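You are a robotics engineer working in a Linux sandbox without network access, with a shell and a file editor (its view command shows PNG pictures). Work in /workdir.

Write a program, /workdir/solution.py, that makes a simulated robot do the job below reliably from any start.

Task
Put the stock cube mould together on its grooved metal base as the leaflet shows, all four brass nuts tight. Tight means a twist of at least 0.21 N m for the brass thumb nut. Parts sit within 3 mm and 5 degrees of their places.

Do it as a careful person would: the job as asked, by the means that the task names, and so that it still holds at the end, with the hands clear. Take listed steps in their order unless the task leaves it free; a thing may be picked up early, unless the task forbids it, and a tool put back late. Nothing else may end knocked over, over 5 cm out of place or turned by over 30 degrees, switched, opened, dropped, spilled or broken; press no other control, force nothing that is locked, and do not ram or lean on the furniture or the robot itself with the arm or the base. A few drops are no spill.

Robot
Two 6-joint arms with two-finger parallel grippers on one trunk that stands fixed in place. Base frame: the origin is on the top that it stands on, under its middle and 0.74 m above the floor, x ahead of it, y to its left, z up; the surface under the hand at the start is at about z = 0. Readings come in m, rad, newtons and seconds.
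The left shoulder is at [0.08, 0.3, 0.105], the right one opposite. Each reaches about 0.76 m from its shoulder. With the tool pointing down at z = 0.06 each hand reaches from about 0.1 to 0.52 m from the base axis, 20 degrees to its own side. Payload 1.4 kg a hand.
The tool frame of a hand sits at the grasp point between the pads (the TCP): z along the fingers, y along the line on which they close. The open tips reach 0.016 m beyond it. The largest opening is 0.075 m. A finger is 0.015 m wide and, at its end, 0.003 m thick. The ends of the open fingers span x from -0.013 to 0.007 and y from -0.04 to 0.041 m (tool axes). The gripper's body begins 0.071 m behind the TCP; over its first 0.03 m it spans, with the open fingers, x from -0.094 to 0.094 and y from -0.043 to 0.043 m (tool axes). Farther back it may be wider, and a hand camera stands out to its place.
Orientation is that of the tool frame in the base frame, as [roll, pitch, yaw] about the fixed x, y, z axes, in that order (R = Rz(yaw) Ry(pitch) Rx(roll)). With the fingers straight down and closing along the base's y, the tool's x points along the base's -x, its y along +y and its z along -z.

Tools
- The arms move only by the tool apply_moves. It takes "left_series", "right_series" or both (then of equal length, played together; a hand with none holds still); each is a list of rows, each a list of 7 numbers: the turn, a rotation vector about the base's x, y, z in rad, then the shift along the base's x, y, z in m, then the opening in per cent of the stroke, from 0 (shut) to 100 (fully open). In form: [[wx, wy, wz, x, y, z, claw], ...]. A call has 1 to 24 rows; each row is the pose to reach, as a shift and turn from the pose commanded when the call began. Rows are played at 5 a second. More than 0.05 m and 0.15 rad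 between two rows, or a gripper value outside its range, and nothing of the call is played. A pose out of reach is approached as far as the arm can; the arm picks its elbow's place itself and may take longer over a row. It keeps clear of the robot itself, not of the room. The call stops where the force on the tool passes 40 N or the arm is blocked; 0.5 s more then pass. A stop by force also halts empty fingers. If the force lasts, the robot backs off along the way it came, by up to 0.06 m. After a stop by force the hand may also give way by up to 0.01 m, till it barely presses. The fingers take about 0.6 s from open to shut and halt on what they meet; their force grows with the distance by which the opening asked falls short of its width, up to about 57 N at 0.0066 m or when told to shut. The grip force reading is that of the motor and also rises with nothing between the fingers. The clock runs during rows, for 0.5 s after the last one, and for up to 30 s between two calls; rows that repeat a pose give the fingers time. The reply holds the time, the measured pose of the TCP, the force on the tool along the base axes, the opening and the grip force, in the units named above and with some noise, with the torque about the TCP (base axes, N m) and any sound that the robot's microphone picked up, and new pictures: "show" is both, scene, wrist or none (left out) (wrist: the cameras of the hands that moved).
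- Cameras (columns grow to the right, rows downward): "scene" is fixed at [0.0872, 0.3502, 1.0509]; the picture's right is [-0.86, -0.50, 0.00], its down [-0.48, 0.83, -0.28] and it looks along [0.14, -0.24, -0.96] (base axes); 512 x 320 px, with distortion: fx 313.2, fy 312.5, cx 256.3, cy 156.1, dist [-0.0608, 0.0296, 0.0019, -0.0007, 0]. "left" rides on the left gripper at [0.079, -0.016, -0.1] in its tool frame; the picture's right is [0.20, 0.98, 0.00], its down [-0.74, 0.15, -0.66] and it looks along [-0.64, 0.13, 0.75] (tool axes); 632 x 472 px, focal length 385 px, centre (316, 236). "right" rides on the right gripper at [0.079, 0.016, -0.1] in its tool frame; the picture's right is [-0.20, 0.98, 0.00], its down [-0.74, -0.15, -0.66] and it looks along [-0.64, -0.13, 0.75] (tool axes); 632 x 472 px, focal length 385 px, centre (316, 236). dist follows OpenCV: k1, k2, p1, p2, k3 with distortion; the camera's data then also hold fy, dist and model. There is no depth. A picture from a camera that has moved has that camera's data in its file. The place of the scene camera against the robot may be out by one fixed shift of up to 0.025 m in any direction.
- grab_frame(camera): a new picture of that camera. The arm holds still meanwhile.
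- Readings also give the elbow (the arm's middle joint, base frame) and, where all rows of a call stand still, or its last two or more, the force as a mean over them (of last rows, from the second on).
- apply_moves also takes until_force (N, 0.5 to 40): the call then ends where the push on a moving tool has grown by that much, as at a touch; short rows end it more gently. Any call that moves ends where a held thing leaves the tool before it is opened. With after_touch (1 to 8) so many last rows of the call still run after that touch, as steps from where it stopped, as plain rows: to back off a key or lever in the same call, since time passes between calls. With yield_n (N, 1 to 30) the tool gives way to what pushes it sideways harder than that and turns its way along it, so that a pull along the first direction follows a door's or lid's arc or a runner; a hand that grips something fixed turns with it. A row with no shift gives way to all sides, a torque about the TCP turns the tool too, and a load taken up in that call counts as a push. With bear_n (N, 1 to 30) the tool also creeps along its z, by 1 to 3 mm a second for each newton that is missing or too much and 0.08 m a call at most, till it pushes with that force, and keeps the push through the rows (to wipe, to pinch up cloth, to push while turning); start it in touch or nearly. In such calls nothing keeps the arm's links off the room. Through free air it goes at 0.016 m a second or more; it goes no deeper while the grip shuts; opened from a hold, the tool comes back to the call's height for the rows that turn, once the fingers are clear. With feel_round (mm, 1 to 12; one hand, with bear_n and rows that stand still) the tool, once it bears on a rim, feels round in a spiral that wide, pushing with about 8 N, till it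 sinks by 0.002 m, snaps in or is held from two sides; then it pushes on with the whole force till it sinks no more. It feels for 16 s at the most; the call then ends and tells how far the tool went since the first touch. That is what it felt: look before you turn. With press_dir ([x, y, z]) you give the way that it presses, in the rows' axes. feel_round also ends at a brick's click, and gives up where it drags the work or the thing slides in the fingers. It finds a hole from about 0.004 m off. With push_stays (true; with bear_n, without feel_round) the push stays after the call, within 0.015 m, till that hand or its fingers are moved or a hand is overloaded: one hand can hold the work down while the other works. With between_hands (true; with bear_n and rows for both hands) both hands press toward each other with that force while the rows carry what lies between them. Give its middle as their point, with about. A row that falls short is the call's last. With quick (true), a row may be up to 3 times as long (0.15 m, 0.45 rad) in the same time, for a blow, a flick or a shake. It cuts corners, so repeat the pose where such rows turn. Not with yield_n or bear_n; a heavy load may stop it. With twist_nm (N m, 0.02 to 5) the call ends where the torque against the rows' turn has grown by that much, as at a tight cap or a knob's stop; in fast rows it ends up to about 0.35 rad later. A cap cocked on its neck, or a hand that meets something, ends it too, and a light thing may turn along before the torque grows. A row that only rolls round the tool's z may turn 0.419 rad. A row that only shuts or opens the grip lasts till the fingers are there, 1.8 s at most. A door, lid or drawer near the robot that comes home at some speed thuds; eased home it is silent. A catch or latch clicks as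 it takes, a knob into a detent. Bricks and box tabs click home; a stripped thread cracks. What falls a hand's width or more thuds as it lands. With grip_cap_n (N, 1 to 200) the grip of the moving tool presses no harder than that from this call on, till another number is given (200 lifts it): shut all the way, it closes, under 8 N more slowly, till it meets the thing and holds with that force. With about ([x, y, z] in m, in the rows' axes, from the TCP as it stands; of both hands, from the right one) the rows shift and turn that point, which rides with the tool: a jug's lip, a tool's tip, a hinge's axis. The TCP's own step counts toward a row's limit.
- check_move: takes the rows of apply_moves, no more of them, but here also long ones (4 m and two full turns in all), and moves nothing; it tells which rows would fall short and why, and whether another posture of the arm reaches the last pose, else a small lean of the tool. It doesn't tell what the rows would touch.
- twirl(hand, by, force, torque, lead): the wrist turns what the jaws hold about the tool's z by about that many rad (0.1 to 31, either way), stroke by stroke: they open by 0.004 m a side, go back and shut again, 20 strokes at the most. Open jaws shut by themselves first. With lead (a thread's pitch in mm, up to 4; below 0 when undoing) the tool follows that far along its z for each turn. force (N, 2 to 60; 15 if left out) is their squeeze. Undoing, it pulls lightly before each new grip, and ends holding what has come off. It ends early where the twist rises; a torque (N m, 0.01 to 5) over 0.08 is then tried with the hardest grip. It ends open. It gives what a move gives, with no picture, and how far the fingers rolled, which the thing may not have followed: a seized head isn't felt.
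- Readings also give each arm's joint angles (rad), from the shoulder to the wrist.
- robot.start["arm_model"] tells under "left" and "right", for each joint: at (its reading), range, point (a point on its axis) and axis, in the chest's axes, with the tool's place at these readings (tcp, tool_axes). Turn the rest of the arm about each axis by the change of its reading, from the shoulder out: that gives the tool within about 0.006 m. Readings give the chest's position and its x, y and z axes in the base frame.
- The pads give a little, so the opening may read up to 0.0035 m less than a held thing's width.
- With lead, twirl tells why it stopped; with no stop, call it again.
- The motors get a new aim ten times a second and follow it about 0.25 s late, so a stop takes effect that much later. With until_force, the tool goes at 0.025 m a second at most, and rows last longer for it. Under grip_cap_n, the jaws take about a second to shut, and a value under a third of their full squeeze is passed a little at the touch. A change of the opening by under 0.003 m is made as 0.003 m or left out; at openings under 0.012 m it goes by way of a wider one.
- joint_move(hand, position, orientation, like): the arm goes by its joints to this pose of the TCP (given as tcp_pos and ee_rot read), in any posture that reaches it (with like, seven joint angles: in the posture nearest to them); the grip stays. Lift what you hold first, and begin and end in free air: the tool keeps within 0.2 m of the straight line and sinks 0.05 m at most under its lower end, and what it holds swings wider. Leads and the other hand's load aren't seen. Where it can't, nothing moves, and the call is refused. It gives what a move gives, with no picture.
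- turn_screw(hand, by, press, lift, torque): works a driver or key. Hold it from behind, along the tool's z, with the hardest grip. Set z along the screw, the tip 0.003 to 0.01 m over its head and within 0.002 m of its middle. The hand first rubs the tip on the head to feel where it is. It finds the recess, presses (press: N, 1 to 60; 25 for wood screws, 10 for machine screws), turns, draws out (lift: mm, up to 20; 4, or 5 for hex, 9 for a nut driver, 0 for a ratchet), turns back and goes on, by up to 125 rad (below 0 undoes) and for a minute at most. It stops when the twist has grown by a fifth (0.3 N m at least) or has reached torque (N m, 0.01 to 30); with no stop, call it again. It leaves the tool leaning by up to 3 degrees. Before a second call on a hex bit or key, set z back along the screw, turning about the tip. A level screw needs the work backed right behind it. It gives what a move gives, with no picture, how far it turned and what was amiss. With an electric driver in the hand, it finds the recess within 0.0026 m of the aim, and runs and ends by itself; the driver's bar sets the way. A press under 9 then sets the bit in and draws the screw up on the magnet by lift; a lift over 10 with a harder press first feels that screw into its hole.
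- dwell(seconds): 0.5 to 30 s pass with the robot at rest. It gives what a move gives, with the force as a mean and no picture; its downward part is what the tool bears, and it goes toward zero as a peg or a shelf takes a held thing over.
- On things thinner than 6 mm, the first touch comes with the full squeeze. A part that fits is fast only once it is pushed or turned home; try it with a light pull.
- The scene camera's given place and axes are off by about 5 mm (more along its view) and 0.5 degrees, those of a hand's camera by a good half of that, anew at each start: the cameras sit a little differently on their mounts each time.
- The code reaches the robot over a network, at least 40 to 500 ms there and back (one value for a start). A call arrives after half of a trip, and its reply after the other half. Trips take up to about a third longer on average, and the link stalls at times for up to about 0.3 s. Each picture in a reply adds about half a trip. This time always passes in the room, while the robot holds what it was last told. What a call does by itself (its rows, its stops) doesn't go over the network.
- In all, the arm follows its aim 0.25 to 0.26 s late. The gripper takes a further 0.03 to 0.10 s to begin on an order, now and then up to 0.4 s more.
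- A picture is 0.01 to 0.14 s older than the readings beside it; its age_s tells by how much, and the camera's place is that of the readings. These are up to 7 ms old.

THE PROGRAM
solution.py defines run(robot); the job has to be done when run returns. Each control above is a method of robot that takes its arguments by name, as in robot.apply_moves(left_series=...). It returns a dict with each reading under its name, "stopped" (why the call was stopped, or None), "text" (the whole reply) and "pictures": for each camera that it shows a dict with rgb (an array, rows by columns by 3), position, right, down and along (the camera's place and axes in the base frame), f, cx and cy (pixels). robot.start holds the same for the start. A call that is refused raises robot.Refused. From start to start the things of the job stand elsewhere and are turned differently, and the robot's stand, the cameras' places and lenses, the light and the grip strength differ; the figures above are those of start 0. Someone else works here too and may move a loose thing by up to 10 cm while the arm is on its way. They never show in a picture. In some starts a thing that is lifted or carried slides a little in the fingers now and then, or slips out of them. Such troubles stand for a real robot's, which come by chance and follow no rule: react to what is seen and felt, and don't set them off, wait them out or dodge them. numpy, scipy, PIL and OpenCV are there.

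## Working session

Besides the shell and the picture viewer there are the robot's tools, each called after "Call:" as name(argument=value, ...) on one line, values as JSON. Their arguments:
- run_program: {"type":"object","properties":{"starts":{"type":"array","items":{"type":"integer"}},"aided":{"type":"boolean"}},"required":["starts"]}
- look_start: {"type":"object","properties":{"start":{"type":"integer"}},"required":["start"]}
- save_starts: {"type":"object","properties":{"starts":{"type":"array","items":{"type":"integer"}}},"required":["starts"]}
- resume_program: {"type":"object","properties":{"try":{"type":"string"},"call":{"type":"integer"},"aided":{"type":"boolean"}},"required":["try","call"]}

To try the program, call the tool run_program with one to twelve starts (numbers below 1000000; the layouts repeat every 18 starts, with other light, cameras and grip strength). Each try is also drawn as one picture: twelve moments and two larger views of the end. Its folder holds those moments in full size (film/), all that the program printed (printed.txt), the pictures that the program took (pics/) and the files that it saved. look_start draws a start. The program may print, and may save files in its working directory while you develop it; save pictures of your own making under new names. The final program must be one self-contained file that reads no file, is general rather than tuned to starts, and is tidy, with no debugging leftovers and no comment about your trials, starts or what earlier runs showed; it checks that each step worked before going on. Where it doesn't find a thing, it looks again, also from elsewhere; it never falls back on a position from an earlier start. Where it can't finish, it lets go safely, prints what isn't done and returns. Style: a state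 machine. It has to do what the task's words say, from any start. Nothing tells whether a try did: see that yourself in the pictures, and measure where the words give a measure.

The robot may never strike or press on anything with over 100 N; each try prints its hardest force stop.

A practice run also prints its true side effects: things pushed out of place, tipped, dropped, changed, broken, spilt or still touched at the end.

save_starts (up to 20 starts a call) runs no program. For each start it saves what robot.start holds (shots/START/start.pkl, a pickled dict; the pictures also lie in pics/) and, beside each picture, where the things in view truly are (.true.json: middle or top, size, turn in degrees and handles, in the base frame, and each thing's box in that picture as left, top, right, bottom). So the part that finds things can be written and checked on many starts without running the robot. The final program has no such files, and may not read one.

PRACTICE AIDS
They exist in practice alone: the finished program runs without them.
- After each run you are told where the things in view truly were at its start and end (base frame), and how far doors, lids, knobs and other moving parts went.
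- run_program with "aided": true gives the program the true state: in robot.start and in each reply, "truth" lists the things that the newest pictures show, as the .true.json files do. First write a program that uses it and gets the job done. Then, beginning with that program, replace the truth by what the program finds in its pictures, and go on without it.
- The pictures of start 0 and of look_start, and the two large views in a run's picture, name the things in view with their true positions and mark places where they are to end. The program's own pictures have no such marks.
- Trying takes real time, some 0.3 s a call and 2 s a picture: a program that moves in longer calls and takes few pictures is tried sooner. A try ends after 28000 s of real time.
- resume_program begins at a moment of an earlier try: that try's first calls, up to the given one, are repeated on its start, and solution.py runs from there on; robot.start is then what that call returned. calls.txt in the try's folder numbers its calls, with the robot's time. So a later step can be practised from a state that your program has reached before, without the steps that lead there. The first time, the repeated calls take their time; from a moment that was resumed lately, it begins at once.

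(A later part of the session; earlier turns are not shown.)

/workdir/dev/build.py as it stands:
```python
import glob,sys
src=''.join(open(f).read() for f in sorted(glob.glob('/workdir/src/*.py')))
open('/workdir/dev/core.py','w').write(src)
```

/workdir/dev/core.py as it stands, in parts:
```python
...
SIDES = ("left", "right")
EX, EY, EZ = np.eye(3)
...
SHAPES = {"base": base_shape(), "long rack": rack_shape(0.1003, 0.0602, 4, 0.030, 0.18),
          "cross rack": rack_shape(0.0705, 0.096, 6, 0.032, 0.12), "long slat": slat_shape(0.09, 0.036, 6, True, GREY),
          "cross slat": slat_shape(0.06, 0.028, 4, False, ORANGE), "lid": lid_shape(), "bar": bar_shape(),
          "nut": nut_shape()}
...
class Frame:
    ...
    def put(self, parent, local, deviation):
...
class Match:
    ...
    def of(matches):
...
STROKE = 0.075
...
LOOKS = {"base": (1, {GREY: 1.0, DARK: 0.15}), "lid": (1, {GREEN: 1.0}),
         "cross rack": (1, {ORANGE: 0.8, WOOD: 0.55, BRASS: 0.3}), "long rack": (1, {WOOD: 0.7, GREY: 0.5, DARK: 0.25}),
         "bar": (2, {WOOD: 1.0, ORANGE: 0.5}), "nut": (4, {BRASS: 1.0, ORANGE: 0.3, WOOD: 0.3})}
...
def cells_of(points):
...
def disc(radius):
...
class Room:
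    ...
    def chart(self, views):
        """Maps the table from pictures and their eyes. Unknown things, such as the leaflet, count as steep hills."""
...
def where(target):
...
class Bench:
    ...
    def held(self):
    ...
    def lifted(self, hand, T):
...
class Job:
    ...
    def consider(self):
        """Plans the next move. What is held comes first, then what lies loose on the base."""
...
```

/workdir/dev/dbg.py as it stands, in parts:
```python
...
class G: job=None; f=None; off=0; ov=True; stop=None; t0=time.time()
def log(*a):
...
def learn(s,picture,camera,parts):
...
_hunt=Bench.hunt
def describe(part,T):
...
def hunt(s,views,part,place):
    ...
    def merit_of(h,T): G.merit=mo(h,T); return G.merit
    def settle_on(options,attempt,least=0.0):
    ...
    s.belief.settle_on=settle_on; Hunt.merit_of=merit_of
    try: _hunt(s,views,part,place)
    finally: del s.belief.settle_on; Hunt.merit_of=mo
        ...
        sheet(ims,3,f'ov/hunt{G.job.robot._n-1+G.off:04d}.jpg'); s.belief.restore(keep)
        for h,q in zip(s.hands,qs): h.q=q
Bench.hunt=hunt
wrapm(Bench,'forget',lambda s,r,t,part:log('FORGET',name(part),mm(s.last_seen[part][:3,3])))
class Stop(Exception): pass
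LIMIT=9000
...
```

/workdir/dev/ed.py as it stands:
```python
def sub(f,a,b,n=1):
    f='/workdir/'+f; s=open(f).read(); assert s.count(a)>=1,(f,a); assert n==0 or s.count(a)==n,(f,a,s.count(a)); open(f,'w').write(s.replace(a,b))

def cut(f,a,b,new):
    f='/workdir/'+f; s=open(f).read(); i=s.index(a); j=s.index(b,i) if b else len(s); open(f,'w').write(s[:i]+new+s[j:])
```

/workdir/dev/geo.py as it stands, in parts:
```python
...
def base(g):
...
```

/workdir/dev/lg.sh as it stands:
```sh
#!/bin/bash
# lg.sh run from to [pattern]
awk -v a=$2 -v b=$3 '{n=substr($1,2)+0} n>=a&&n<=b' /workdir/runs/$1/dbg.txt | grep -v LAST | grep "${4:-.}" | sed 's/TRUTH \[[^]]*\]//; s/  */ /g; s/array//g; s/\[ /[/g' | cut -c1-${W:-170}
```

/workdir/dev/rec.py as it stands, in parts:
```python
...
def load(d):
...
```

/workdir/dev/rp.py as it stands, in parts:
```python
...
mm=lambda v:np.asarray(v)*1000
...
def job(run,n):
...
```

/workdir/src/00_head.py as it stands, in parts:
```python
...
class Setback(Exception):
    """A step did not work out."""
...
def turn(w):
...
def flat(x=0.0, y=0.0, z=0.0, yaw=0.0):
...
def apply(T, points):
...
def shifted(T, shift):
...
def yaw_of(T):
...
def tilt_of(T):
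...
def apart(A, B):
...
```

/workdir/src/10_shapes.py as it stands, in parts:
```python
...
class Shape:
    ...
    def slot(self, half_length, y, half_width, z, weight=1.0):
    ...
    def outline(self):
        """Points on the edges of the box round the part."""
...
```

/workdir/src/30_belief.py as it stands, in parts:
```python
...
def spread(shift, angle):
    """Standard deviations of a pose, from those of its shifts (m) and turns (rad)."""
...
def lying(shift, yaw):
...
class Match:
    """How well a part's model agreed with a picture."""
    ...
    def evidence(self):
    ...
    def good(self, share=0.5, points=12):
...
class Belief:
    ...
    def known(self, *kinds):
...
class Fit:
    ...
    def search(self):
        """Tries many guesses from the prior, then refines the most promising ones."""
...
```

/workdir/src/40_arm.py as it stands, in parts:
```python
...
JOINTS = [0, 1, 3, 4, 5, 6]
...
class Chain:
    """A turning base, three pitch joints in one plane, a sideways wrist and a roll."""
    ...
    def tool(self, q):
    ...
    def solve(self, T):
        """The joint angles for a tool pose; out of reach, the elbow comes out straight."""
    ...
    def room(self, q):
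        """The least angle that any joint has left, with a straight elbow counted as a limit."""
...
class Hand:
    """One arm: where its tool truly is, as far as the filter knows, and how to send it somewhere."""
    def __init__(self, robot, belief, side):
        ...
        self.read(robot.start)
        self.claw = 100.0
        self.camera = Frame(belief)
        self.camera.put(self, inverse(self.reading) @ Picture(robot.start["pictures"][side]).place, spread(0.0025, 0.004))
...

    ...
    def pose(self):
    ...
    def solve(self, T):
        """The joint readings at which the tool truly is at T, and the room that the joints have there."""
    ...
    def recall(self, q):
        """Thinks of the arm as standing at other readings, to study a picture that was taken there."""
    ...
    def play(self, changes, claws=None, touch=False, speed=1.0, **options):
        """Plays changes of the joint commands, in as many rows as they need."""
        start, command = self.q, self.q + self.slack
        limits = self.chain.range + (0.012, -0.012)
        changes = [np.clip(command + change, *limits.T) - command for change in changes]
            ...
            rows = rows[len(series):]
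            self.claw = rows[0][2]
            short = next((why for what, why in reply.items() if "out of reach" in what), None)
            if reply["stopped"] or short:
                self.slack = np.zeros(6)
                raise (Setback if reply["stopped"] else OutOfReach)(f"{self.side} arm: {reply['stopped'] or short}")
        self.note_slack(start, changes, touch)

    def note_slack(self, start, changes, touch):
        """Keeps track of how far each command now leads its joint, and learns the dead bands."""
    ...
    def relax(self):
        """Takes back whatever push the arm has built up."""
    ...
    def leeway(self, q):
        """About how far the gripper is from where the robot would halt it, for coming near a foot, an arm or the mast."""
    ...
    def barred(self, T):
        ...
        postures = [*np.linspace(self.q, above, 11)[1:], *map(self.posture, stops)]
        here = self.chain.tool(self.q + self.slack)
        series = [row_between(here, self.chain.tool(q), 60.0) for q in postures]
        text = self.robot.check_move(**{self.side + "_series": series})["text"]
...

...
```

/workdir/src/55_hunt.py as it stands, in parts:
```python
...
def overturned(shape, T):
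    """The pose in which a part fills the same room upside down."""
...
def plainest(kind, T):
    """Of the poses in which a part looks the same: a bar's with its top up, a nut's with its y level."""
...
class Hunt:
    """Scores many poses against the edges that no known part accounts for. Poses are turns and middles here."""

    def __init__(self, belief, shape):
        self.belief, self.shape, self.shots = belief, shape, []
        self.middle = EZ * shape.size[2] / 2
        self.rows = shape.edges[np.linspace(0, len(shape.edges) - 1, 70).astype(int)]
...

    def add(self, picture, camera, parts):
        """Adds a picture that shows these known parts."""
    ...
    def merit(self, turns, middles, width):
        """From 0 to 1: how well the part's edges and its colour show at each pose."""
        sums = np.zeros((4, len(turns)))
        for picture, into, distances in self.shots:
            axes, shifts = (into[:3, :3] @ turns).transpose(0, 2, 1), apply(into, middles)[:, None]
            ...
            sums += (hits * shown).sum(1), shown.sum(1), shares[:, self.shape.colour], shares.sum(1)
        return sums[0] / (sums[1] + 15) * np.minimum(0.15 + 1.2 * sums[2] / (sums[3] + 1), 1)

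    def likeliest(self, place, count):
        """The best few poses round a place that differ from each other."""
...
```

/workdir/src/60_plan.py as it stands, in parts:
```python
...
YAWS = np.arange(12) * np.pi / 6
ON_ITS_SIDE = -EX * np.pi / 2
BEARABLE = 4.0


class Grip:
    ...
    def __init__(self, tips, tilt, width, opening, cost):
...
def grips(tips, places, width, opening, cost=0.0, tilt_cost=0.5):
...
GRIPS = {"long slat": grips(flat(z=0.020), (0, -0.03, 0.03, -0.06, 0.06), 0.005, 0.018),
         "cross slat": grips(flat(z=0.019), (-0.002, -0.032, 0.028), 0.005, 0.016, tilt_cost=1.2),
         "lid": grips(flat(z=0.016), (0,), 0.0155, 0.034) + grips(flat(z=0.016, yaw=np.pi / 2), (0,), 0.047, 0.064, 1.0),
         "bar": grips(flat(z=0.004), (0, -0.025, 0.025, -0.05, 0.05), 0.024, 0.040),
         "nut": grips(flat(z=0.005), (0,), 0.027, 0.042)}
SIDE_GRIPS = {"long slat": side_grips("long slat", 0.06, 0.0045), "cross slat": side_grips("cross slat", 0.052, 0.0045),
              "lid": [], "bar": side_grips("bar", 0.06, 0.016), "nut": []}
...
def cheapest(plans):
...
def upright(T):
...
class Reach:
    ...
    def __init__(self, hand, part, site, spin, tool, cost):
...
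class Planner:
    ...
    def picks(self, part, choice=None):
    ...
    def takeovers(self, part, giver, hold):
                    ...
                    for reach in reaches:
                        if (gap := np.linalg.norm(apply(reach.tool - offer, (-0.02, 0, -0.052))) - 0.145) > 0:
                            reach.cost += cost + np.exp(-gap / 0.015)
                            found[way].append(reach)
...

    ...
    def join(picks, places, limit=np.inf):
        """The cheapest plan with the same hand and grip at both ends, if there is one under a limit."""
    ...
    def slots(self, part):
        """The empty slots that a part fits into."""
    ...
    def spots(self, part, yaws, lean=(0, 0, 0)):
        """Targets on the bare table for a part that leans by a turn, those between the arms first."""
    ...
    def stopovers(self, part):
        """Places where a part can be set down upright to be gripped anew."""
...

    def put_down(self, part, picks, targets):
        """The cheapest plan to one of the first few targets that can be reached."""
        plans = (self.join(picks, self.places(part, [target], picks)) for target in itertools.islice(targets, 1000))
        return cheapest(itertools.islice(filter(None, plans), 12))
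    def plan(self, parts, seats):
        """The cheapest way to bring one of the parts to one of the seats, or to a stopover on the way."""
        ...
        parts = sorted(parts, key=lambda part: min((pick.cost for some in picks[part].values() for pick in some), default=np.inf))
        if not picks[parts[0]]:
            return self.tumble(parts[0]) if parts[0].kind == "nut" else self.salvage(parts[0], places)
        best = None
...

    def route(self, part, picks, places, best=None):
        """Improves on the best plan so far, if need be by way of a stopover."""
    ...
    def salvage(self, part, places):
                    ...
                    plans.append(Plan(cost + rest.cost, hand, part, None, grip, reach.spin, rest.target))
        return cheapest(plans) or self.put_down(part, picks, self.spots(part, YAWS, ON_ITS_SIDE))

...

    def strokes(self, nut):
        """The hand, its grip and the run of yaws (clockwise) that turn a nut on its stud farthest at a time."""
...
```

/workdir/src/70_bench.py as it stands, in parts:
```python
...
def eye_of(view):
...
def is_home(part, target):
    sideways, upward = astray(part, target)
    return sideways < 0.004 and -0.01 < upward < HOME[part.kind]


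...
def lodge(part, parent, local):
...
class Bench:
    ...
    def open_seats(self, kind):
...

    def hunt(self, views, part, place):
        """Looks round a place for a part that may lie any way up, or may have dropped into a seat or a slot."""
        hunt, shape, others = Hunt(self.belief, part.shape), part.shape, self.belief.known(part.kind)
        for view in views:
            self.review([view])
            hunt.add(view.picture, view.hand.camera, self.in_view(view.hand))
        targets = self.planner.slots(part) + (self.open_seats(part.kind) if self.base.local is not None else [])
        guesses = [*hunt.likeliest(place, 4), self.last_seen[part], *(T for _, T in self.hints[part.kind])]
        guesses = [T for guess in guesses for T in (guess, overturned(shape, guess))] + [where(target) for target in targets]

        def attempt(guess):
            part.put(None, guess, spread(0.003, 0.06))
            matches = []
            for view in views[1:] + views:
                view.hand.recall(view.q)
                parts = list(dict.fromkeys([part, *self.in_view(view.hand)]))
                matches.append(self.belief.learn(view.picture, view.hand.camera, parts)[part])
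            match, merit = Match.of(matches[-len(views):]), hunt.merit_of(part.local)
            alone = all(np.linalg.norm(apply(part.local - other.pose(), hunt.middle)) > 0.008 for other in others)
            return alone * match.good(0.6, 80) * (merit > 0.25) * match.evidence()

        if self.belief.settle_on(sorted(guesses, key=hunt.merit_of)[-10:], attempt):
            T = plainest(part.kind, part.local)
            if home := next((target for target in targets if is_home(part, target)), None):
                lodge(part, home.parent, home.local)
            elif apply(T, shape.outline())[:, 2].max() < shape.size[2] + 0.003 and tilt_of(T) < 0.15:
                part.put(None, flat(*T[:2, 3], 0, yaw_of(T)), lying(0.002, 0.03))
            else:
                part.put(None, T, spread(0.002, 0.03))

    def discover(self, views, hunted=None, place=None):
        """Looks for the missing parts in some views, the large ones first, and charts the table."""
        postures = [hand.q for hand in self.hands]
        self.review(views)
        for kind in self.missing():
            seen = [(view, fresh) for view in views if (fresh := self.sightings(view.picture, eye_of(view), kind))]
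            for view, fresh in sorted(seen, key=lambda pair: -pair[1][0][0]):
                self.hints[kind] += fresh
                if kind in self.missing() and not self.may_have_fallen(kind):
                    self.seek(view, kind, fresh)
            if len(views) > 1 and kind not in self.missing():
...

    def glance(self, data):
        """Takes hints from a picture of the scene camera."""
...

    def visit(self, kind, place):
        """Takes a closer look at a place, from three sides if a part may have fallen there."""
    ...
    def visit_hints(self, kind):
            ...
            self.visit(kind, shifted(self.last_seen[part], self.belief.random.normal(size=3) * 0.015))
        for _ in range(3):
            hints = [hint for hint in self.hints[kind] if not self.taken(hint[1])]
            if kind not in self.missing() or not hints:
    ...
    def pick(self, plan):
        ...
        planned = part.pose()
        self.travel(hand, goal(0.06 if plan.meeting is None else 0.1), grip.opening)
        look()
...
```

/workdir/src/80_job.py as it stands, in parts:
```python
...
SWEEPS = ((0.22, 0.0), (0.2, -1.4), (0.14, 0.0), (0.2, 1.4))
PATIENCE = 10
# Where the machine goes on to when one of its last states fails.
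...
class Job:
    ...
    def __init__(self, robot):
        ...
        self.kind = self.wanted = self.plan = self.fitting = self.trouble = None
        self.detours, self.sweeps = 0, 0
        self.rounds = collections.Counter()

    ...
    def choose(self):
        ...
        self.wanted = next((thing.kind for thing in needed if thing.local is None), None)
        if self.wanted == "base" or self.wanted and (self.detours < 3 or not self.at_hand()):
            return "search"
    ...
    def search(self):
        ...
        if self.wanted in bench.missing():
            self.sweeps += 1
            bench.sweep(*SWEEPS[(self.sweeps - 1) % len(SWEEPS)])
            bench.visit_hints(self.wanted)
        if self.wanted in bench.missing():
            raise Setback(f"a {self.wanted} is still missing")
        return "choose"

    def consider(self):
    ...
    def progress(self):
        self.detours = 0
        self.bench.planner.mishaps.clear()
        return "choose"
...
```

```bash
cd /workdir && python3 dev/mont.py dev/a.png 1 0.55 runs/025_start114/ov/hunt0059.jpg runs/025_start113/ov/hunt0250.jpg runs/025_start108/ov/hunt0145.jpg runs/025_start122/ov/hunt0281.jpg; W=200 dev/lg.sh 025_start114 50 59 'HUNT\|FORGET'; W=200 dev/lg.sh 025_start108 130 145 'HUNT\|FORGET\|cand' | tail -5
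```

```text
[59] HUNT long slat#11 [358.1 -65.3] 86s ('mid [563.2 -210.2 -0.3] x [27.5 -95.2 -13.7] z [83.5 30.7 -45.6]', None, False, '')
[145] cand 0.00 merit 0.56 0:0.00 201:0.56 31:0.58 mid [701.5 174.2 15.8] x [96.5 26.1 0.9] z [3.3 -15.5 98.7]
[145] cand 106.49 merit 0.58 57:0.51 140:0.91 148:0.71 mid [543.1 130.4 8.8] x [28.3 94.6 -15.5] z [82. -32.3 -47.3]
[145] cand 82.11 merit 0.51 46:0.63 107:0.93 158:0.60 mid [542.2 136.2 9.6] x [0.2 -100. -0.1] z [86.7 0.2 -49.8]
[145] cand 33.80 merit 0.51 0:0.00 182:0.62 38:0.51 mid [698.9 172.7 15.6] x [96.3 27. 1.7] z [-2.5 15.1 -98.8]
[145] HUNT long slat#12 [348.9 224.1] 53s ('mid [543.1 130.4 8.8] x [28.3 94.6 -15.5] z [82. -32.3 -47.3]', None, False, '')
```

View /workdir/dev/a.png

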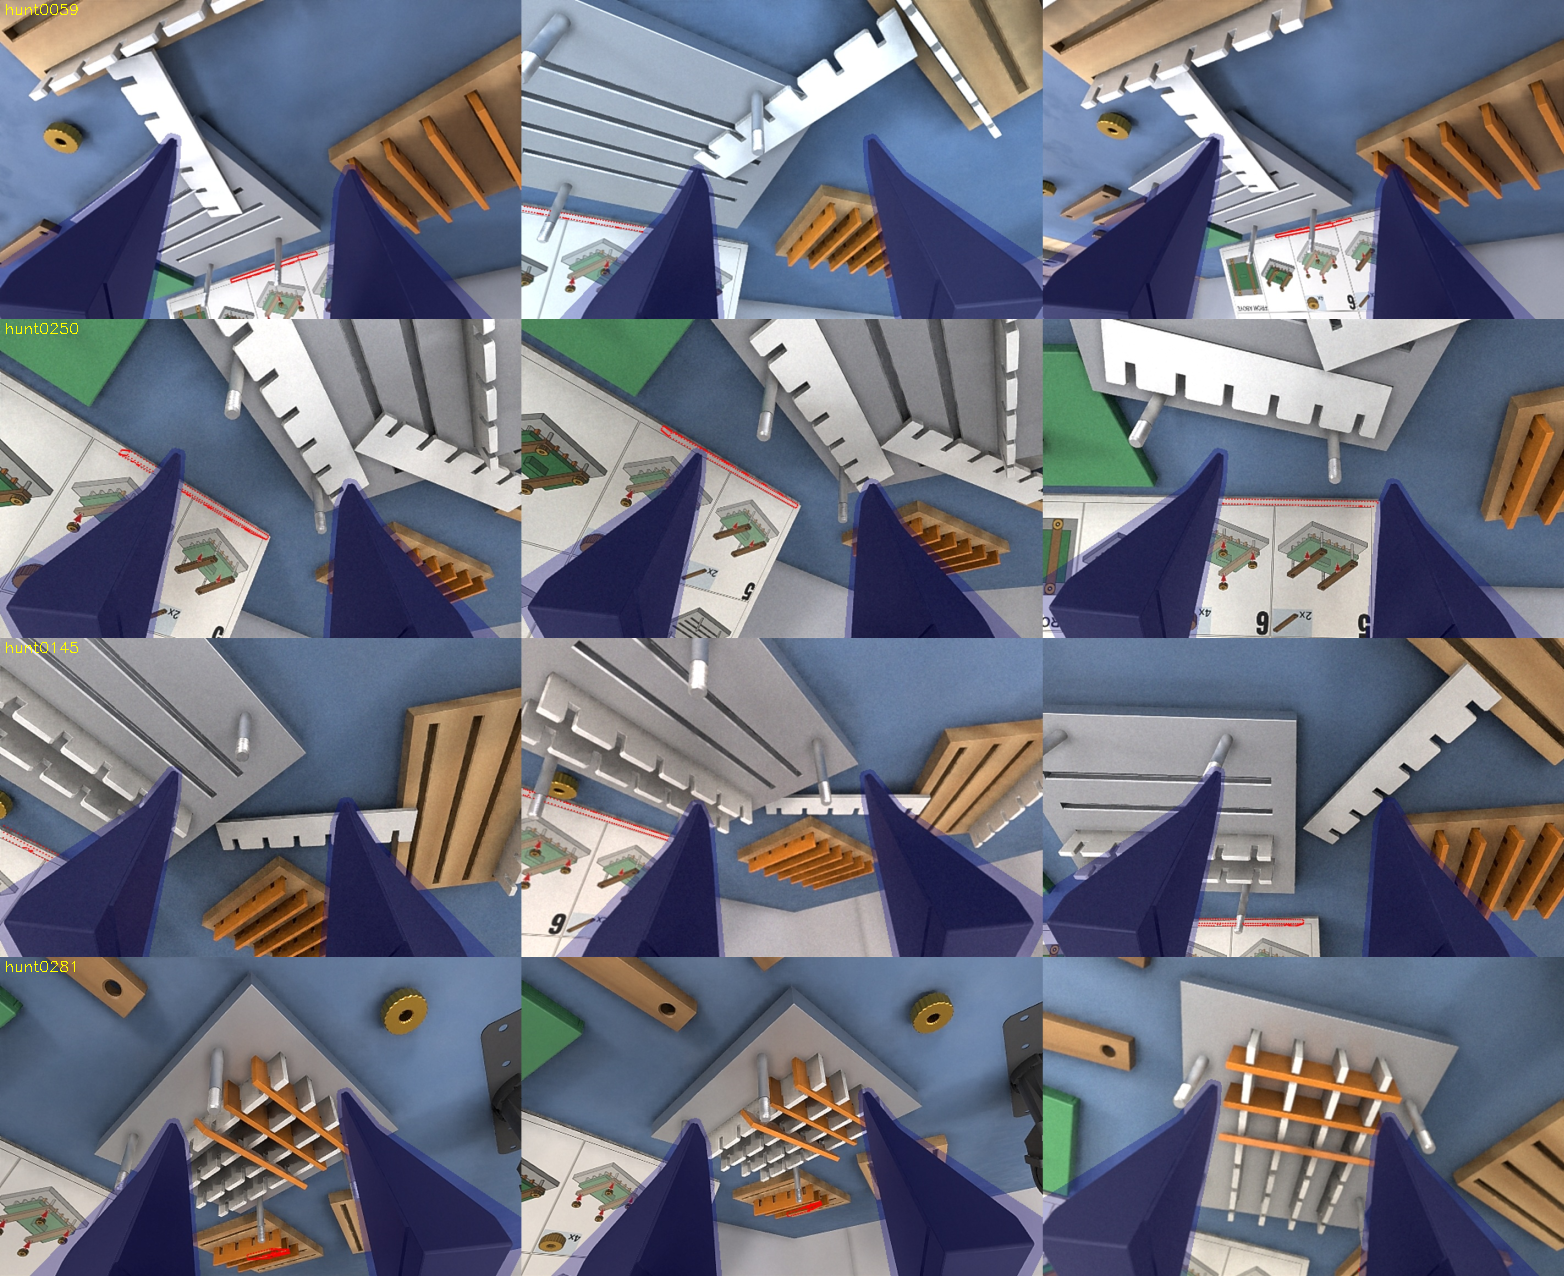

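```bash
cd /workdir && cp -r src dev/src_025 && grep -h INSPECT runs/02[025]_*/dbg.txt | python3 -c "
import sys,re,numpy as np
d={}
for l in sys.stdin:
    m=re.search(r'INSPECT ([a-z ]+)#\d+ \[([^]]*)\]',l)
    if m: d.setdefault(m[1],[]).append(np.array(m[2].split(),float))
np.set_printoptions(precision=1,suppress=True,linewidth=200)
for k,v in d.items():
    v=np.abs(v); print(k,len(v),np.percentile(v,90,axis=0),np.sort(v[:,3])[-5:])
"; sed -n 1,125p src/20_picture.py | grep -n "def \|^class"; cat dev/rp.py | head -40; cat dev/smoke.py | head -70
```

```text
long slat 35 [0.4 0.4 0.3 4.2 3.1 3.5] [4.1 4.3 4.8 5.9 6.4]
cross slat 32 [0.4 0.5 0.3 4.5 4.7 4.9] [4.3 4.5 5.  5.3 7.5]
lid 7 [ 0.5  0.9  0.8 18.   5.7  4.3] [ 2.5  2.6 10.7 17.1 19.4]
bar 12 [ 0.5  0.5  1.   9.3 11.7  3.3] [6.8 7.4 7.6 9.5 9.9]
nut 19 [0.6 0.6 0.7 8.7 6.3 0. ] [ 5.4  7.6  8.3 10.2 14. ]
12:class Picture:
13:    def __init__(self, data):
24:    def pixels(self, points):
35:    def lookup(self, image, pixels, outside=0):
42:    def block(self, points, margin):
48:    def project(self, points, directions):
55:    def contrast(self, pixels, normals, reach):
64:    def nearest(self, pixels, normals, reach):
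74:    def snap(self, pixels, normals, reach):
85:    def edge_distances(self, left_out=0):
96:    def edge_maps(self):
101:    def hits(self, distances, pixels, angles, width):
107:    def colours(self):
"""Offline replay: feeds the logged replies of a run to a checkpointed job."""
from dv import *
import core, pickle, rec
np.set_printoptions(precision=1,suppress=True,linewidth=200)
mm=lambda v:np.asarray(v)*1000
class Halt(Exception): pass
class Fake:
    class Refused(Exception): pass
    def __init__(s,d,n):
        s.d=d; s.L={e[0]:e for e in rec.load(d) if e[1]!='note'}; s.n=n; s.start=s.get(0); s.halt=10**9
    def get(s,n):
        r=dict(s.L[n][3]); r['pictures']={c:rec.picture(s.d,p) for c,p in r.get('pictures',{}).items()}; return r
    def __getattr__(s,name):
        def call(**kw):
            if s.n>=s.halt: raise Halt()
            s.n+=1; return s.get(s.n)
        return call
def job(run,n):
    d='/workdir/runs/'+run; r=Fake(d,n)
    if n==0: return Job(r)
    j=pickle.load(open(f'{d}/ck/{n:04d}.pkl','rb'))
    for o in [j,j.bench,*j.bench.hands]: o.robot=r
    for h in j.bench.hands: h.reply=r.get(n)
    for p in j.bench.belief.parts: p.shape=SHAPES[p.kind]
    return j
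def until_observe(j,n):
    """Runs the job up to the observation of call n; gives its arguments."""
    o=Belief.observe; got=[]
    def f(s,*a,**k):
        if j.robot.n>=n: got.append(a); raise Halt()
        return o(s,*a,**k)
    Belief.observe=f
    try: j.run()
    except Halt: pass
    Belief.observe=o
    return got[0]
"""Kinematic smoke test: perfect arms, perfect eyes. usage: smoke.py layout [random trouble rate]"""
import sys,os; sys.path.insert(0,'/workdir/dev')
from dv import *
import core
from lay import layout,start
i=int(sys.argv[1]); rate=float(sys.argv[2]) if len(sys.argv)>2 else 0; rnd=np.random.default_rng(int(sys.argv[3]) if len(sys.argv)>3 else i)
os.makedirs('/tmp/smoke',exist_ok=True); os.chdir('/tmp/smoke')
class R:
    class Refused(Exception): pass
    def __init__(s):
        s.start=start(i); s.r={k:v for k,v in s.start.items() if k not in('pictures','truth')}; s.ch={d:Chain(s.start,d) for d in SIDES}; s.n=0
    def apply_moves(s,show=None,**k):
        s.n+=1; r=s.r; pics={}
        for d in SIDES:
            rows=k.get(d+'_series')
            if not rows: continue
            a=np.diff(np.r_[[np.zeros(7)],rows],axis=0); f=3 if k.get('quick') else 1
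            assert len(rows)<=24 and np.linalg.norm(a[:,3:6],axis=1).max()<=0.05*f+1e-9
            T=pose(turn(np.array(rows[-1][:3]))@Rotation.from_euler('xyz',r[d+'_ee_rot']).as_matrix(),np.array(r[d+'_tcp_pos'])+rows[-1][3:6])
            q=np.zeros(7); q[JOINTS]=s.ch[d].solve(T); j=dbg.G.job; h=j.bench.hands[SIDES.index(d)]
            op=rows[-1][6]*STROKE/100
            if op==0:
                op=0 if j.state=='recover' and rnd.random()<.7 else 0.027 if j.state=='screw' else h.grip.width if h.held else j.plan.grip.width if j.plan else 0
                if j.state=='screw' and np.abs(rows[-1][:3]).max()>0.1:
                    n=min(j.bench.seated('nut'),key=lambda n:apart(n.pose(),h.pose())); n.seat=n.local=flat(*n.seat[:2,3],max(BAR_TOP,n.seat[2,3]-0.002))
            r.update({d+'_tcp_pos':list(T[:3,3]),d+'_ee_rot':list(Rotation.from_matrix(T[:3,:3]).as_euler('xyz')),d+'_joint angles':list(q),d+'_opening':op,d+'_ft_torque':[0,0,rnd.uniform(0,.6)]})
            if show: pics[d]=s.start['pictures'][d]
        return dict(r,stopped='force' if rnd.random()<rate*(4 if dbg.G.job.state=='carry' else .25) and not show else None,text='',pictures=pics)
    def check_move(s,**k): return dict(text='')
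    def grab_frame(s,camera): return dict(s.r,pictures={camera:s.start['pictures'][camera]})
core.DEAD_BAND*=0.01; core.BACKLASH*=0
bad=[0]
def learn(s,picture,camera,parts):
    if rnd.random()<rate: bad[0]=rnd.integers(1,12)
    bad[0]=max(0,bad[0]-1); return {p:Match(100,0.2 if bad[0] else 0.9) for p in parts}
Belief.learn=learn
d=layout(i); d['brass thumb nut']=d['brass thumb nut'][:1]+[flat(.2,-.02),flat(.2,.02),flat(.25,-.45)]
def discover(b,views,hunted=None,place=None):
    if hunted:
        hunted.put(None,flat(),lying(.001,.01)); k=hunted.kind; hunted.kind='bar'; T=list(itertools.islice(b.planner.stopovers(hunted),40))[rnd.integers(10)].local; hunted.kind=k
        if k!='lid' and (k.endswith('slat') or rnd.random()<.6):
            T=T@pose(turn(EX*np.pi/2),0); T=plainest(k,raised(T,-apply(T,hunted.shape.outline())[:,2].min()))
        hunted.put(None,T,lying(.001,.01)); return
    b.room.bare[:]=1
    for k,n in (('base','mould base'),('lid','mould lid'),('bar','clamp bar'),('nut','brass thumb nut')):
        for p,T in zip(b.things[k],d.get(n,[])):
            if p.local is None: p.put(None,flat(*T[:2,3],0,yaw_of(T)),lying(.001,.01))
    for n in ('long','cross'):
        Ts=d[n+' slat']; b.things[n+' rack'][0].put(None,flat(*np.mean([t[:2,3] for t in Ts],0),0,yaw_of(Ts[0])),lying(.001,.01))
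Bench.discover=discover
import rec; rec.cv2=type('c',(),dict(imwrite=lambda *a:0,IMWRITE_PNG_COMPRESSION=0))
import dbg
r=R(); dbg.main(r,ov=False); print(r.n,'calls')
```

```bash
cd /workdir && cat > /tmp/e.py <<'E'
import sys; sys.path.insert(0,'/workdir/dev')
from ed import *
A='src/40_arm.py'
sub(A,'''        self.claw = 100.0
        self.camera = Frame''','''        self.command, self.claw = self.motors, 100.0
        self.camera = Frame''')
sub(A,'''        start, command = self.q, self.q + self.slack
''','''        start, command = self.q, self.command
''')
sub(A,'''            self.claw = rows[0][2]
            short = next((why for what, why in reply.items() if "out of reach" in what), None)
            if reply["stopped"] or short:
                self.slack = np.zeros(6)
                raise (Setback if reply["stopped"] else OutOfReach)(f"{self.side} arm: {reply['stopped'] or short}")
        self.note_slack(start, changes, touch)
''','''            self.command, _, self.claw = rows[0]
            short = next((why for what, why in reply.items() if "out of reach" in what), None)
            if reply["stopped"] or short:
                ends = np.where(self.motors < self.chain.range.mean(1), *self.chain.range.T)
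                self.command = np.where(np.abs(ends - self.motors) < 0.03, ends, self.motors) if short else self.motors
                self.slack = self.command - self.motors
                raise (Setback if reply["stopped"] else OutOfReach)(f"{self.side} arm: {reply['stopped'] or short}")
        self.note_slack(start, changes, touch)
        if not touch and np.abs(self.command - self.q - self.slack).max() > 0.035 and np.linalg.norm(self.force) > 12:
            self.slack = self.command - self.q
            self.relax()
            raise Setback(f"the {self.side} arm has met something")
''')
sub(A,'''        here = self.chain.tool(self.q + self.slack)
''','''        here = self.chain.tool(self.command)
''')
E
python3 /tmp/e.py; python3 dev/build.py; cat > dev/lead.py <<'E'
"""True command minus joints in free air, from logs."""
import sys
from dv import *
from rec import load
np.set_printoptions(precision=0,suppress=True,linewidth=200)
for run in sys.argv[1:]:
  L=load('/workdir/runs/'+run); st=L[0][3]
  for side in SIDES:
    ch=Chain(st,side); rd=lambda r:pose(Rotation.from_euler('xyz',r[side+'_ee_rot']).as_matrix(),r[side+'_tcp_pos'])
    C=rd(st); X=[]
    for n,name,kw,r,dt in L[1:]:
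        if name!='apply_moves' or side+'_series' not in kw or 'refused' in r: continue
        row=kw[side+'_series'][-1]; C=pose(turn(np.array(row[:3]))@C[:3,:3],C[:3,3]+row[3:6])
        if any('out of reach' in k for k in r): break
        if r['stopped']: C=rd(r); continue
        q=np.array(r[side+'_joint angles'])[JOINTS]
        X.append(np.r_[ch.solve(C)-q,np.linalg.norm(r[side+'_force'])/1000,np.abs(ch.solve(rd(r))-q).max()])
    X=np.array(X)*1000
    if len(X)>30: print(run,side,len(X),np.median(X,0),np.percentile(np.abs(X),98,0),np.abs(X).max(0))
E
cd dev; OMP_NUM_THREADS=1 python3 lead.py 025_start109 025_start121 025_start123 025_start115 020_start8
```

```text
025_start109 left 216 [ 1. -0.  8. -5.  0.  0.  2.  2.] [13. 19. 19. 18. 15. 17.  3.  3.] [17. 23. 22. 21. 16. 19.  4.  3.]
025_start109 right 64 [-2. -5. -2.  4. -1. -0.  2.  2.] [13. 28. 18. 16. 15. 13.  5.  4.] [19. 33. 42. 17. 15. 13.  7.  4.]
025_start121 left 95 [ 2. -6.  3. -4.  2. -1.  2.  2.] [12. 25. 23. 20. 11. 14.  5.  4.] [14. 26. 27. 24. 14. 15.  6.  5.]
025_start121 right 113 [ 1. -0.  4. -7. -2.  1.  2.  2.] [17. 37. 24. 38. 16. 16. 10.  4.] [18. 39. 27. 43. 28. 25. 13.  4.]
025_start123 left 127 [-2.  5.  4. -0. -5. -1.  2.  2.] [ 9. 21. 20. 15. 13. 11.  4.  4.] [10. 24. 21. 16. 15. 12.  9.  8.]
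025_start123 right 58 [-1. -1.  7.  9.  1. -3.  2.  2.] [10. 16. 17. 19. 11. 15.  6.  2.] [10. 18. 19. 22. 12. 16.  8.  3.]
025_start115 left 49 [ 1.  4.  5. 10. -2.  1.  2.  2.] [12. 20. 21. 22. 14. 14.  5.  3.] [12. 20. 22. 25. 16. 15.  8.  3.]
020_start8 left 104 [  0.  -6.   6. -10.   1.   2.   2.   2.] [ 8. 23. 15. 18. 11. 15.  4.  3.] [10. 24. 23. 19. 12. 17.  5.  3.]
```

```bash
cd /workdir && cat > /tmp/e.py <<'E'
import sys; sys.path.insert(0,'/workdir/dev')
from ed import *
H='src/55_hunt.py'; B='src/70_bench.py'; P='src/60_plan.py'; J='src/80_job.py'
sub(H,'''    def __init__(self, belief, shape):
        self.belief, self.shape, self.shots = belief, shape, []
''','''    def __init__(self, room, shape):
        belief = self.belief = room.belief
        self.shape, self.shots = shape, []
        self.open_ground = 1 - cv2.dilate(np.uint8(room.heights > 0.03), disc(0.03))
''')
sub(H,'''        """From 0 to 1: how well the part's edges and its colour show at each pose."""
        sums = np.zeros((4, len(turns)))
''','''        """From 0 to 1: how well the part's edges and its colour show at each pose. It can't be in the table or the leaflet."""
        possible = (middles[:, 2] + (turns[:, 2] @ self.rows[:, :3].T).min(1) > -0.006) * self.open_ground[cells_of(middles)]
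        sums = np.zeros((4, len(turns)))
''')
sub(H,'''        return sums[0] / (sums[1] + 15)''','''        return possible * sums[0] / (sums[1] + 15)''')
sub(B,'''    return sideways < 0.004 and -0.01 < upward < HOME[part.kind]
''','''    return sideways < 0.004 and -0.01 < upward < HOME[part.kind] and tilt_of(part.pose()) < 0.07
''')
cut(B,'    def hunt(self, views, part, place):','    def glance(self, data):','''    def hunt(self, views, part, place):
        """Looks round a place for a part that may lie any way up, or may have dropped into a seat or a slot.

        If something like the part shows, but not well in every view, it gives that pose as a lead.
        """
        hunt, shape, others = Hunt(self.room, part.shape), part.shape, self.belief.known(part.kind)
        for view in views:
            self.review([view])
            hunt.add(view.picture, view.hand.camera, self.in_view(view.hand))
        targets = self.planner.slots(part) + (self.open_seats(part.kind) if self.base.local is not None else [])
        guesses = [*hunt.likeliest(place, 6), place, self.last_seen[part], *(T for _, T in self.hints[part.kind])]
        guesses = [T for guess in guesses for T in (guess, overturned(shape, guess))] + [where(target) for target in targets]
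        results = []

        def attempt(guess):
            part.put(None, guess, spread(0.003, 0.06))
            matches = []
            for view in views[1:] + views:
                view.hand.recall(view.q)
                parts = list(dict.fromkeys([part, *self.in_view(view.hand)]))
                matches.append(self.belief.learn(view.picture, view.hand.camera, parts)[part])
            matches, merit = matches[-len(views):], hunt.merit_of(part.local)
            match = Match.of(matches)
            alone = all(np.linalg.norm(apply(part.local - other.pose(), hunt.middle)) > 0.008 for other in others)
            sure = match.good(0.7) and all(match.good(0.45, 18) for match in matches)
            results.append((alone * match.good(0.6, 60) * (merit > 0.25) * match.evidence(), sure))
            return results[-1][0]

        if not self.belief.settle_on(sorted(guesses, key=hunt.merit_of)[-12:], attempt):
            return None
        T = plainest(part.kind, part.local)
        if not max(results)[1]:
            part.local = None
            return T
        if home := next((target for target in targets if is_home(part, target)), None):
            lodge(part, home.parent, home.local)
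        elif apply(T, shape.outline())[:, 2].max() < shape.size[2] + 0.003 and tilt_of(T) < 0.15:
            part.put(None, flat(*T[:2, 3], 0, yaw_of(T)), lying(0.002, 0.03))
        else:
            part.put(None, T, spread(0.002, 0.03))
        return None

    def discover(self, views, hunted=None, place=None):
        """Looks for the missing parts in some views, the large ones first, and charts the table. Gives the hunt's lead."""
        postures = [hand.q for hand in self.hands]
        self.review(views)
        for kind in self.missing():
            seen = [(view, fresh) for view in views if (fresh := self.sightings(view.picture, eye_of(view), kind))]
            for view, fresh in sorted(seen, key=lambda pair: -pair[1][0][0]):
                self.hints[kind] += fresh
                if kind in self.missing() and not self.may_have_fallen(kind):
                    self.seek(view, kind, fresh)
            if len(views) > 1 and kind not in self.missing():
                self.review([view for view, _ in seen])
        lead = hunted and self.hunt(views, hunted, place)
        self.room.chart([(view.picture, eye_of(view)) for view in views])
        for hand, q in zip(self.hands, postures):
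            hand.recall(q)
        return lead

''')
cut(B,'    def visit(self, kind, place):','        for _ in range(3):\n            hints =','''    def visit(self, kind, place, follow_up=True):
        """Takes a closer look at a place, from three sides if a part may have fallen there."""
        hunted, views = self.lost(kind)[0] if self.may_have_fallen(kind) else None, []
        for hand, view in self.vantages(flat(*place[:2, 3]), 0.03 + SHAPES[kind].size[0] / 5):
            if len(views) < (3 if hunted else 1) and all(apart(view @ hand.camera.local, eye_of(other)) > 0.05 for other in views):
                with contextlib.suppress(OutOfReach):
                    self.travel(hand, view, STROKE)
                views.append(self.view(hand))
        if views and (lead := self.discover(views, hunted, place)) is not None and follow_up:
            self.visit(kind, lead, False)

    def visit_hints(self, kind, radius=0.0):
        """Visits where a missing kind of part was last seen, or a ring round that, and where something like it showed."""
        angles = self.belief.random.uniform(0, 2 * np.pi) + np.arange(3 if radius else 1) * 2 * np.pi / 3
        for place, angle in itertools.product([self.last_seen[part] for part in self.lost(kind)], angles):
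            if kind in self.missing():
                self.visit(kind, shifted(place, radius * turn(EZ * angle)[0]))
''')
sub(J,'''        self.detours, self.sweeps = 0, 0
''','''        self.detours = self.searches = self.sweeps = 0
''')
sub(J,'''(self.detours < 3 or not self.at_hand())''','''(self.searches < 2 or not self.at_hand())''')
sub(J,'''            self.sweeps += 1
            bench.sweep(*SWEEPS[(self.sweeps - 1) % len(SWEEPS)])
            bench.visit_hints(self.wanted)
        if self.wanted in bench.missing():
''','''            self.sweeps += 1
            if self.wanted in LOOKS:
                bench.sweep(*SWEEPS[(self.sweeps - 1) % len(SWEEPS)])
            bench.visit_hints(self.wanted, 0.09 + 0.07 * (self.searches % 3))
        if self.wanted in bench.missing():
            self.searches += 1
''')
sub(J,'''        self.detours = 0
        self.bench.planner''','''        self.detours = self.searches = 0
        self.bench.planner''')
sub(J,'PATIENCE = 10','PATIENCE = 12')
cut(P,'        if not picks[parts[0]]:\n','    def route(','''        best, first = None, parts[0]
        for part in parts[1:]:
            best = self.join(picks[part], places, best.cost if best else np.inf) or best
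        best = self.route(first, picks[first], places, best) if picks[first] else None
        if best or first.parent in self.hands:
            return best
        return self.tumble(first) if first.kind == "nut" else self.salvage(first, places)

''')
cut(P,'        return cheapest(plans) or self.put_down(part, picks, self.spots(part, YAWS, ON_ITS_SIDE))','    def strokes(','''        return cheapest(plans) or self.put_down(part, picks)

    def tumble(self, nut):
        """A plan to set a fallen nut down turned toward upright. Its y has to be level."""
        tips = flat(z=0.011) @ pose(turn(-EY * tilt_of(nut.pose())), 0) @ flat(z=-0.004)
        choice = [grip for yaw in (0, np.pi) for grip in grips(tips @ flat(yaw=yaw), (0,), 0.027, 0.042)]
        return self.put_down(nut, self.picks(nut, choice))

    def aside(self, part):
        """A plan to set a held part down anywhere safe."""
        return self.put_down(part, self.picks(part, [part.parent.grip]))

''')
cut(P,'    def put_down(self, part, picks, targets):','        plans = (self.join(picks','''    def put_down(self, part, picks):
        """The cheapest plan to one of the first few places within reach. A nut is righted as far as the wrist can rock."""
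        if not picks:
            return None
        _, grip = next(iter(picks))
        if grip in SIDE_GRIPS[part.kind]:
            targets = self.spots(part, YAWS, ON_ITS_SIDE)
        elif grip in GRIPS[part.kind]:
            targets = self.stopovers(part)
        else:
            targets = self.spots(part, YAWS, EY * max(0.0, tilt_of(grip.tips) - 1.25))
''')
sub(P,'''                        if (gap := np.linalg.norm(apply(reach.tool - offer, (-0.02, 0, -0.052))) - 0.145) > 0:
''','''                        gap = np.linalg.norm(apply(reach.tool - offer, (-0.02, 0, -0.052))) - 0.145
                        if gap > 0 and reach.hand.solve(shifted(reach.tool, STAND_OFF * meeting[:3, 2]))[1] > 0:
''')
sub(P,'''BEARABLE = 4.0
''','''BEARABLE = 4.0
STAND_OFF = 0.1
''')
sub(B,'goal(0.06 if plan.meeting is None else 0.1)','goal(0.06 if plan.meeting is None else STAND_OFF)')
sub('dev/dbg.py','    try: _hunt(s,views,part,place)','    try: lead=_hunt(s,views,part,place)')
sub('dev/dbg.py',"        for h,q in zip(s.hands,qs): h.q=q\n","        for h,q in zip(s.hands,qs): h.q=q\n    if lead is not None: log('LEAD',describe(part,lead))\n    return lead\n")
E
python3 /tmp/e.py; python3 dev/build.py; W=200 dev/lg.sh 025_start115 100 200 'PLAN\|SETBACK\|ABANDON\|INJECT\|HUNT\|travel\|STATE hand' | head -50; ls runs/025_start115/ck
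```

```text
[101] travel right [-2.9 1.8 2.3 5.3 5.8 15.4]
[103] travel right [0.3 -2.7 -0.2 6.9 3.6 -6.1]
[104] HUNT bar#4 [301.1 -402.5] 26s ('mid [290.3 -424.5 11.9] x [-26.5 96.4 0.5] z [96.4 26.4 3. ]', None, False, ' inbase [232.9 -67.1 12. ] yaw -73.0 tilt 90 [0.0, 0.024]')
[104] PLAN (2.18, 'left', 'bar#5', 'tilt', 0.6, ([-50., 0., 4.]), 'seat', '', '', ([60., 0., 33.])) 0.4s
[105] travel right [0.5 1.7 0.4 171.5 42.7 1.1]
[108] travel left [3.7 1. 0.3 -3.2 2.7 11.8]
[121] INJECT bar#5 swing 6
[122] SETBACK a held thing left the tool
[127] travel left [1. -0. -1.3 -250.4 45.8 -7.9]
[130] travel right [1.6 -2.6 -0. -14.6 3.4 1.5]
[132] travel right [-0.5 3.8 0. 7.5 -15.8 -3.6]
[134] travel right [-2.8 0.6 -1.8 -3.5 3.2 3.8]
[135] HUNT bar#5 [261.5 -206. ] 32s ('mid [267.2 -191.3 18.1] x [23.4 -96.8 9.6] z [-28.3 2.7 95.9]', None, False, ' inbase [6.3 -125.2 18. ] yaw -75.0 tilt 165 [0.0, 0.036]')
[135] PLAN (0.71, 'right', 'bar#5', 'tilt', 0.0, ([0., 0., 4.]), 'seat', '', '', ([-60., 0., 33.])) 0.7s
[136] travel right [3.5 -0.5 1.4 4.4 -10. 7.9]
[149] travel right [-1.5 -0.3 -1.1 7.5 -5.5 -2.1]
[178] PLAN (2.74, 'right', 'bar#4', 'tilt', 0.0, ([60., 4., 6.]), 'RELAY', 'SIDE', '', ([200., -120., 0.])) 62.4s
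[179] travel right [-0.4 1.8 1. 15.7 3.7 -0.2]
[187] PLAN (2.68, 'left', 'bar#4', 'tilt', 0.0, ([50., 0., 4.]), 'RELAY', '', 'MEET', ([200., -120., 0.])) 22.4s
[187] STATE hand_over 730s
[191] travel right [1. 2. 2.5 10.8 -3.6 2.1]
[192] SETBACK the left arm can't reach [0.1 0.1 0.2]
[193] PLAN (2.8, 'left', 'bar#4', 'tilt', 0.0, ([50., 0., 4.]), 'RELAY', '', 'MEET', ([200., -120., 0.])) 24.0s
[193] STATE hand_over 781s
[195] travel left [0. -0.4 -1.8 -262.6 65.7 3.8]
[196] travel right [-0.9 -0.5 -1.1 -0.7 6.2 1. ]
[197] SETBACK the left arm can't reach [0.1 0.2 0.2]
[198] PLAN (2.89, 'left', 'bar#4', 'tilt', 0.0, ([50., 0., 4.]), 'RELAY', '', 'MEET', ([320., 60., 0.])) 18.6s
[198] STATE hand_over 815s
[200] travel left [-1.5 1.3 3.8 -234.7 57.1 3.9]
0033.pkl
0047.pkl
0052.pkl
0060.pkl
0077.pkl
0080.pkl
0083.pkl
0090.pkl
0096.pkl
0104.pkl
0119.pkl
0125.pkl
0135.pkl
0146.pkl
0150.pkl
0174.pkl
0177.pkl
0178.pkl
0187.pkl
0193.pkl
0198.pkl
0203.pkl
0208.pkl
0213.pkl
0218.pkl
0222.pkl
0233.pkl
0236.pkl
```

```bash
cd /workdir/dev && cat > /tmp/e.py <<'E'
import sys; sys.path.insert(0,'/workdir/dev')
from ed import *
sub('dev/rp.py',"    for p in j.bench.belief.parts: p.shape=SHAPES[p.kind]\n    return j","    return fix(j)\ndef fix(j):\n    for p in j.bench.belief.parts: p.shape=SHAPES[p.kind]\n    for h in j.bench.hands:\n        if not hasattr(h,'command'): h.command=h.q+h.slack\n        if h.held: h.grip=next((g for g in GRIPS[h.held.kind]+SIDE_GRIPS[h.held.kind] if np.allclose(g.tool,h.grip.tool)),h.grip)\n    return j")
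E
python3 /tmp/e.py; cat > /tmp/t.py <<'E'
import sys; sys.path.insert(0,'/workdir/dev')
from rp import *
import time,traceback
Hand.barred=lambda s,T:False
for n in (187,203):
    j=job('025_start115',n); b=j.bench
    def test(plan):
        h=plan.hand; g=plan.meeting@flat(yaw=plan.spin)@shifted(plan.grip.tool,0.1*EZ)
        print(plan.cost,mm(plan.meeting[:3,3]),plan.meeting[:3,2]*100,'goal',mm(g[:3,3]),h.solve(g)[1],mm(b.lifted(h,g)[:3,3]),h.solve(b.lifted(h,g))[1],h.leeway(h.solve(g)[0]))
    test(j.plan); t=time.time()
    try: print(j.consider(),time.time()-t); test(j.plan) if j.plan.meeting is not None else print(j.plan.target)
    except Setback as e: print(e)
E
OMP_NUM_THREADS=1 python3 /tmp/t.py
```

```text
2.6826654058795 [200.  50. 170.] [ 0.  84.1 54. ] goal [150.  151.  234.8] -0.7218226467430435 [150.  151.  234.8] -0.7218226467430435 0.07580685569301256
hand_over 3.1526219844818115
2.3482834329818822 [200.  50. 170.] [ 0.  56.5 82.5] goal [150.  117.8 269. ] 0.02208099265071084 [150.  117.8 269. ] 0.02208099265071084 0.10963543239589832
2.9660030777952375 [200.  50. 170.] [ 0.  84.1 54. ] goal [150.  151.  234.8] -0.7269159106731733 [150.  151.  234.8] -0.7269159106731733 0.07570471770680763
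hand_over 3.297974109649658
2.617226482968642 [200.  50. 170.] [ 0.  56.5 82.5] goal [150.  117.8 269. ] 0.022275602334071554 [150.  117.8 269. ] 0.022275602334071554 0.10973330730541797
```

```bash
cd /workdir && sed -i 's/STAND_OFF \* meeting\[:3, 2\]))\[1\] > 0:/STAND_OFF * meeting[:3, 2]))[1] > 0.04:/' src/60_plan.py && python3 dev/build.py && cd dev && OMP_NUM_THREADS=1 python3 /tmp/t.py; cat pd.py; (OMP_NUM_THREADS=1 timeout 400 python3 pd.py 0 > /tmp/pd0.txt 2>&1 &  OMP_NUM_THREADS=1 timeout 400 python3 smoke.py 0 0.02 1 | tail -30; wait); cat /tmp/pd0.txt | cut -c1-200
```

```text
2.6826654058795 [200.  50. 170.] [ 0.  84.1 54. ] goal [150.  151.  234.8] -0.7218226467430435 [150.  151.  234.8] -0.7218226467430435 0.07580685569301256
hand_over 3.1733827590942383
2.447414587790875 [200. -50. 170.] [ 0.  56.5 82.5] goal [175.   17.8 269. ] 0.14962423492698207 [175.   17.8 269. ] 0.14962423492698207 0.07580702863023733
2.9660030777952375 [200.  50. 170.] [ 0.  84.1 54. ] goal [150.  151.  234.8] -0.7269159106731733 [150.  151.  234.8] -0.7269159106731733 0.07570471770680763
hand_over 3.357597589492798
2.6999735082026013 [200. -50. 170.] [ 0.  56.5 82.5] goal [175.   17.8 269. ] 0.14990358320187047 [175.   17.8 269. ] 0.14990358320187047 0.07582641835522266
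"""offline: can fallen slats be brought on?"""
import sys; sys.path.insert(0,'/workdir/dev')
from rp import *
import time
from lay import layout,start
Hand.barred=lambda s,T:s.leeway(s.solve(T)[0])<0.008
class R:
    class Refused(Exception): pass
for i in range(int(sys.argv[1]),18,2):
    rnd=np.random.default_rng(i)
    r=R(); r.start=start(i); j=Job(r); b=j.bench; d=layout(i); b.room.bare[:]=1
    for k,n in (('base','mould base'),('lid','mould lid'),('bar','clamp bar'),('nut','brass thumb nut')):
        for p,T in zip(b.things[k],d.get(n,[])): p.put(None,flat(*T[:2,3],0,yaw_of(T)),lying(.001,.01))
    for n in ('long','cross'):
        Ts=d[n+' slat']; b.things[n+' rack'][0].put(None,flat(*np.mean([t[:2,3] for t in Ts],0),0,yaw_of(Ts[0])),lying(.001,.01))
    out=[]; t=time.time()
    for kind in ('long slat','cross slat'):
        for n in range(4):
            p=b.things[kind][n]; seat=b.open_seats(kind)[rnd.integers(len(LEAFLET[kind]))]; keep=p.parent,p.local; u=(n+rnd.random())/4
            xy=p.pose()[:2,3]*(1-u)+where(seat)[:2,3]*u; p.parent=p.local=p.seat=None
            T=flat(*xy,0,rnd.uniform(0,6.3))@pose(turn(EX*np.pi/2),0); h=Hunt(b.belief,p.shape).relief()[cells_of(apply(T,p.shape.outline()))].max()
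            p.put(None,raised(T,min(h,.045)+.0025),lying(.001,.01)); q=b.planner.plan([p],[seat])
            out.append(f'{kind[0]}{q.hand.side[0].upper()}{q.cost:.1f}'+'>'*(not q.target.seat)+'_'*(q.target.parent is None) if q else kind[0]+'--%d'%len(b.planner.picks(p,SIDE_GRIPS[kind]))); lodge(p,*keep)
    print(i,f'{time.time()-t:.0f}s',mm(b.base.local[:2,3]),' '.join(out))
carry: left arm: force
carry: left arm: force
pick: right arm: force
hand_over: left arm: force
hand_over: the long slat isn't where it was
pick: the cross rack isn't where it was
carry: right arm: force
carry: right arm: force
carry: left arm: force
pick: left arm: force
pick: the nut isn't where it was
pick: the nut isn't where it was
carry: left arm: force
carry: left arm: force
carry: left arm: force
consider: no way was found to bring a nut to its place
consider: no way was found to bring a nut to its place
consider: no way was found to bring a nut to its place
consider: no way was found to bring a nut to its place
consider: no way was found to bring a nut to its place
consider: no way was found to bring a nut to its place
consider: no way was found to bring a nut to its place
consider: no way was found to bring a nut to its place
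consider: no way was found to bring a nut to its place
consider: no way was found to bring a nut to its place
consider: no way was found to bring a nut to its place
consider: no way was found to bring a nut to its place
consider: no way was found to bring a nut to its place
Not done: 2 x nut not in place, 4 x nut not tight
763 calls
Traceback (most recent call last):
  File "/workdir/dev/pd.py", line 21, in <module>
    T=flat(*xy,0,rnd.uniform(0,6.3))@pose(turn(EX*np.pi/2),0); h=Hunt(b.belief,p.shape).relief()[cells_of(apply(T,p.shape.outline()))].max()
                                                                 ~~~~^^^^^^^^^^^^^^^^^^
  File "/workdir/dev/core.py", line 1363, in __init__
    belief = self.belief = room.belief
                           ^^^^^^^^^^^
AttributeError: 'Belief' object has no attribute 'belief'
```

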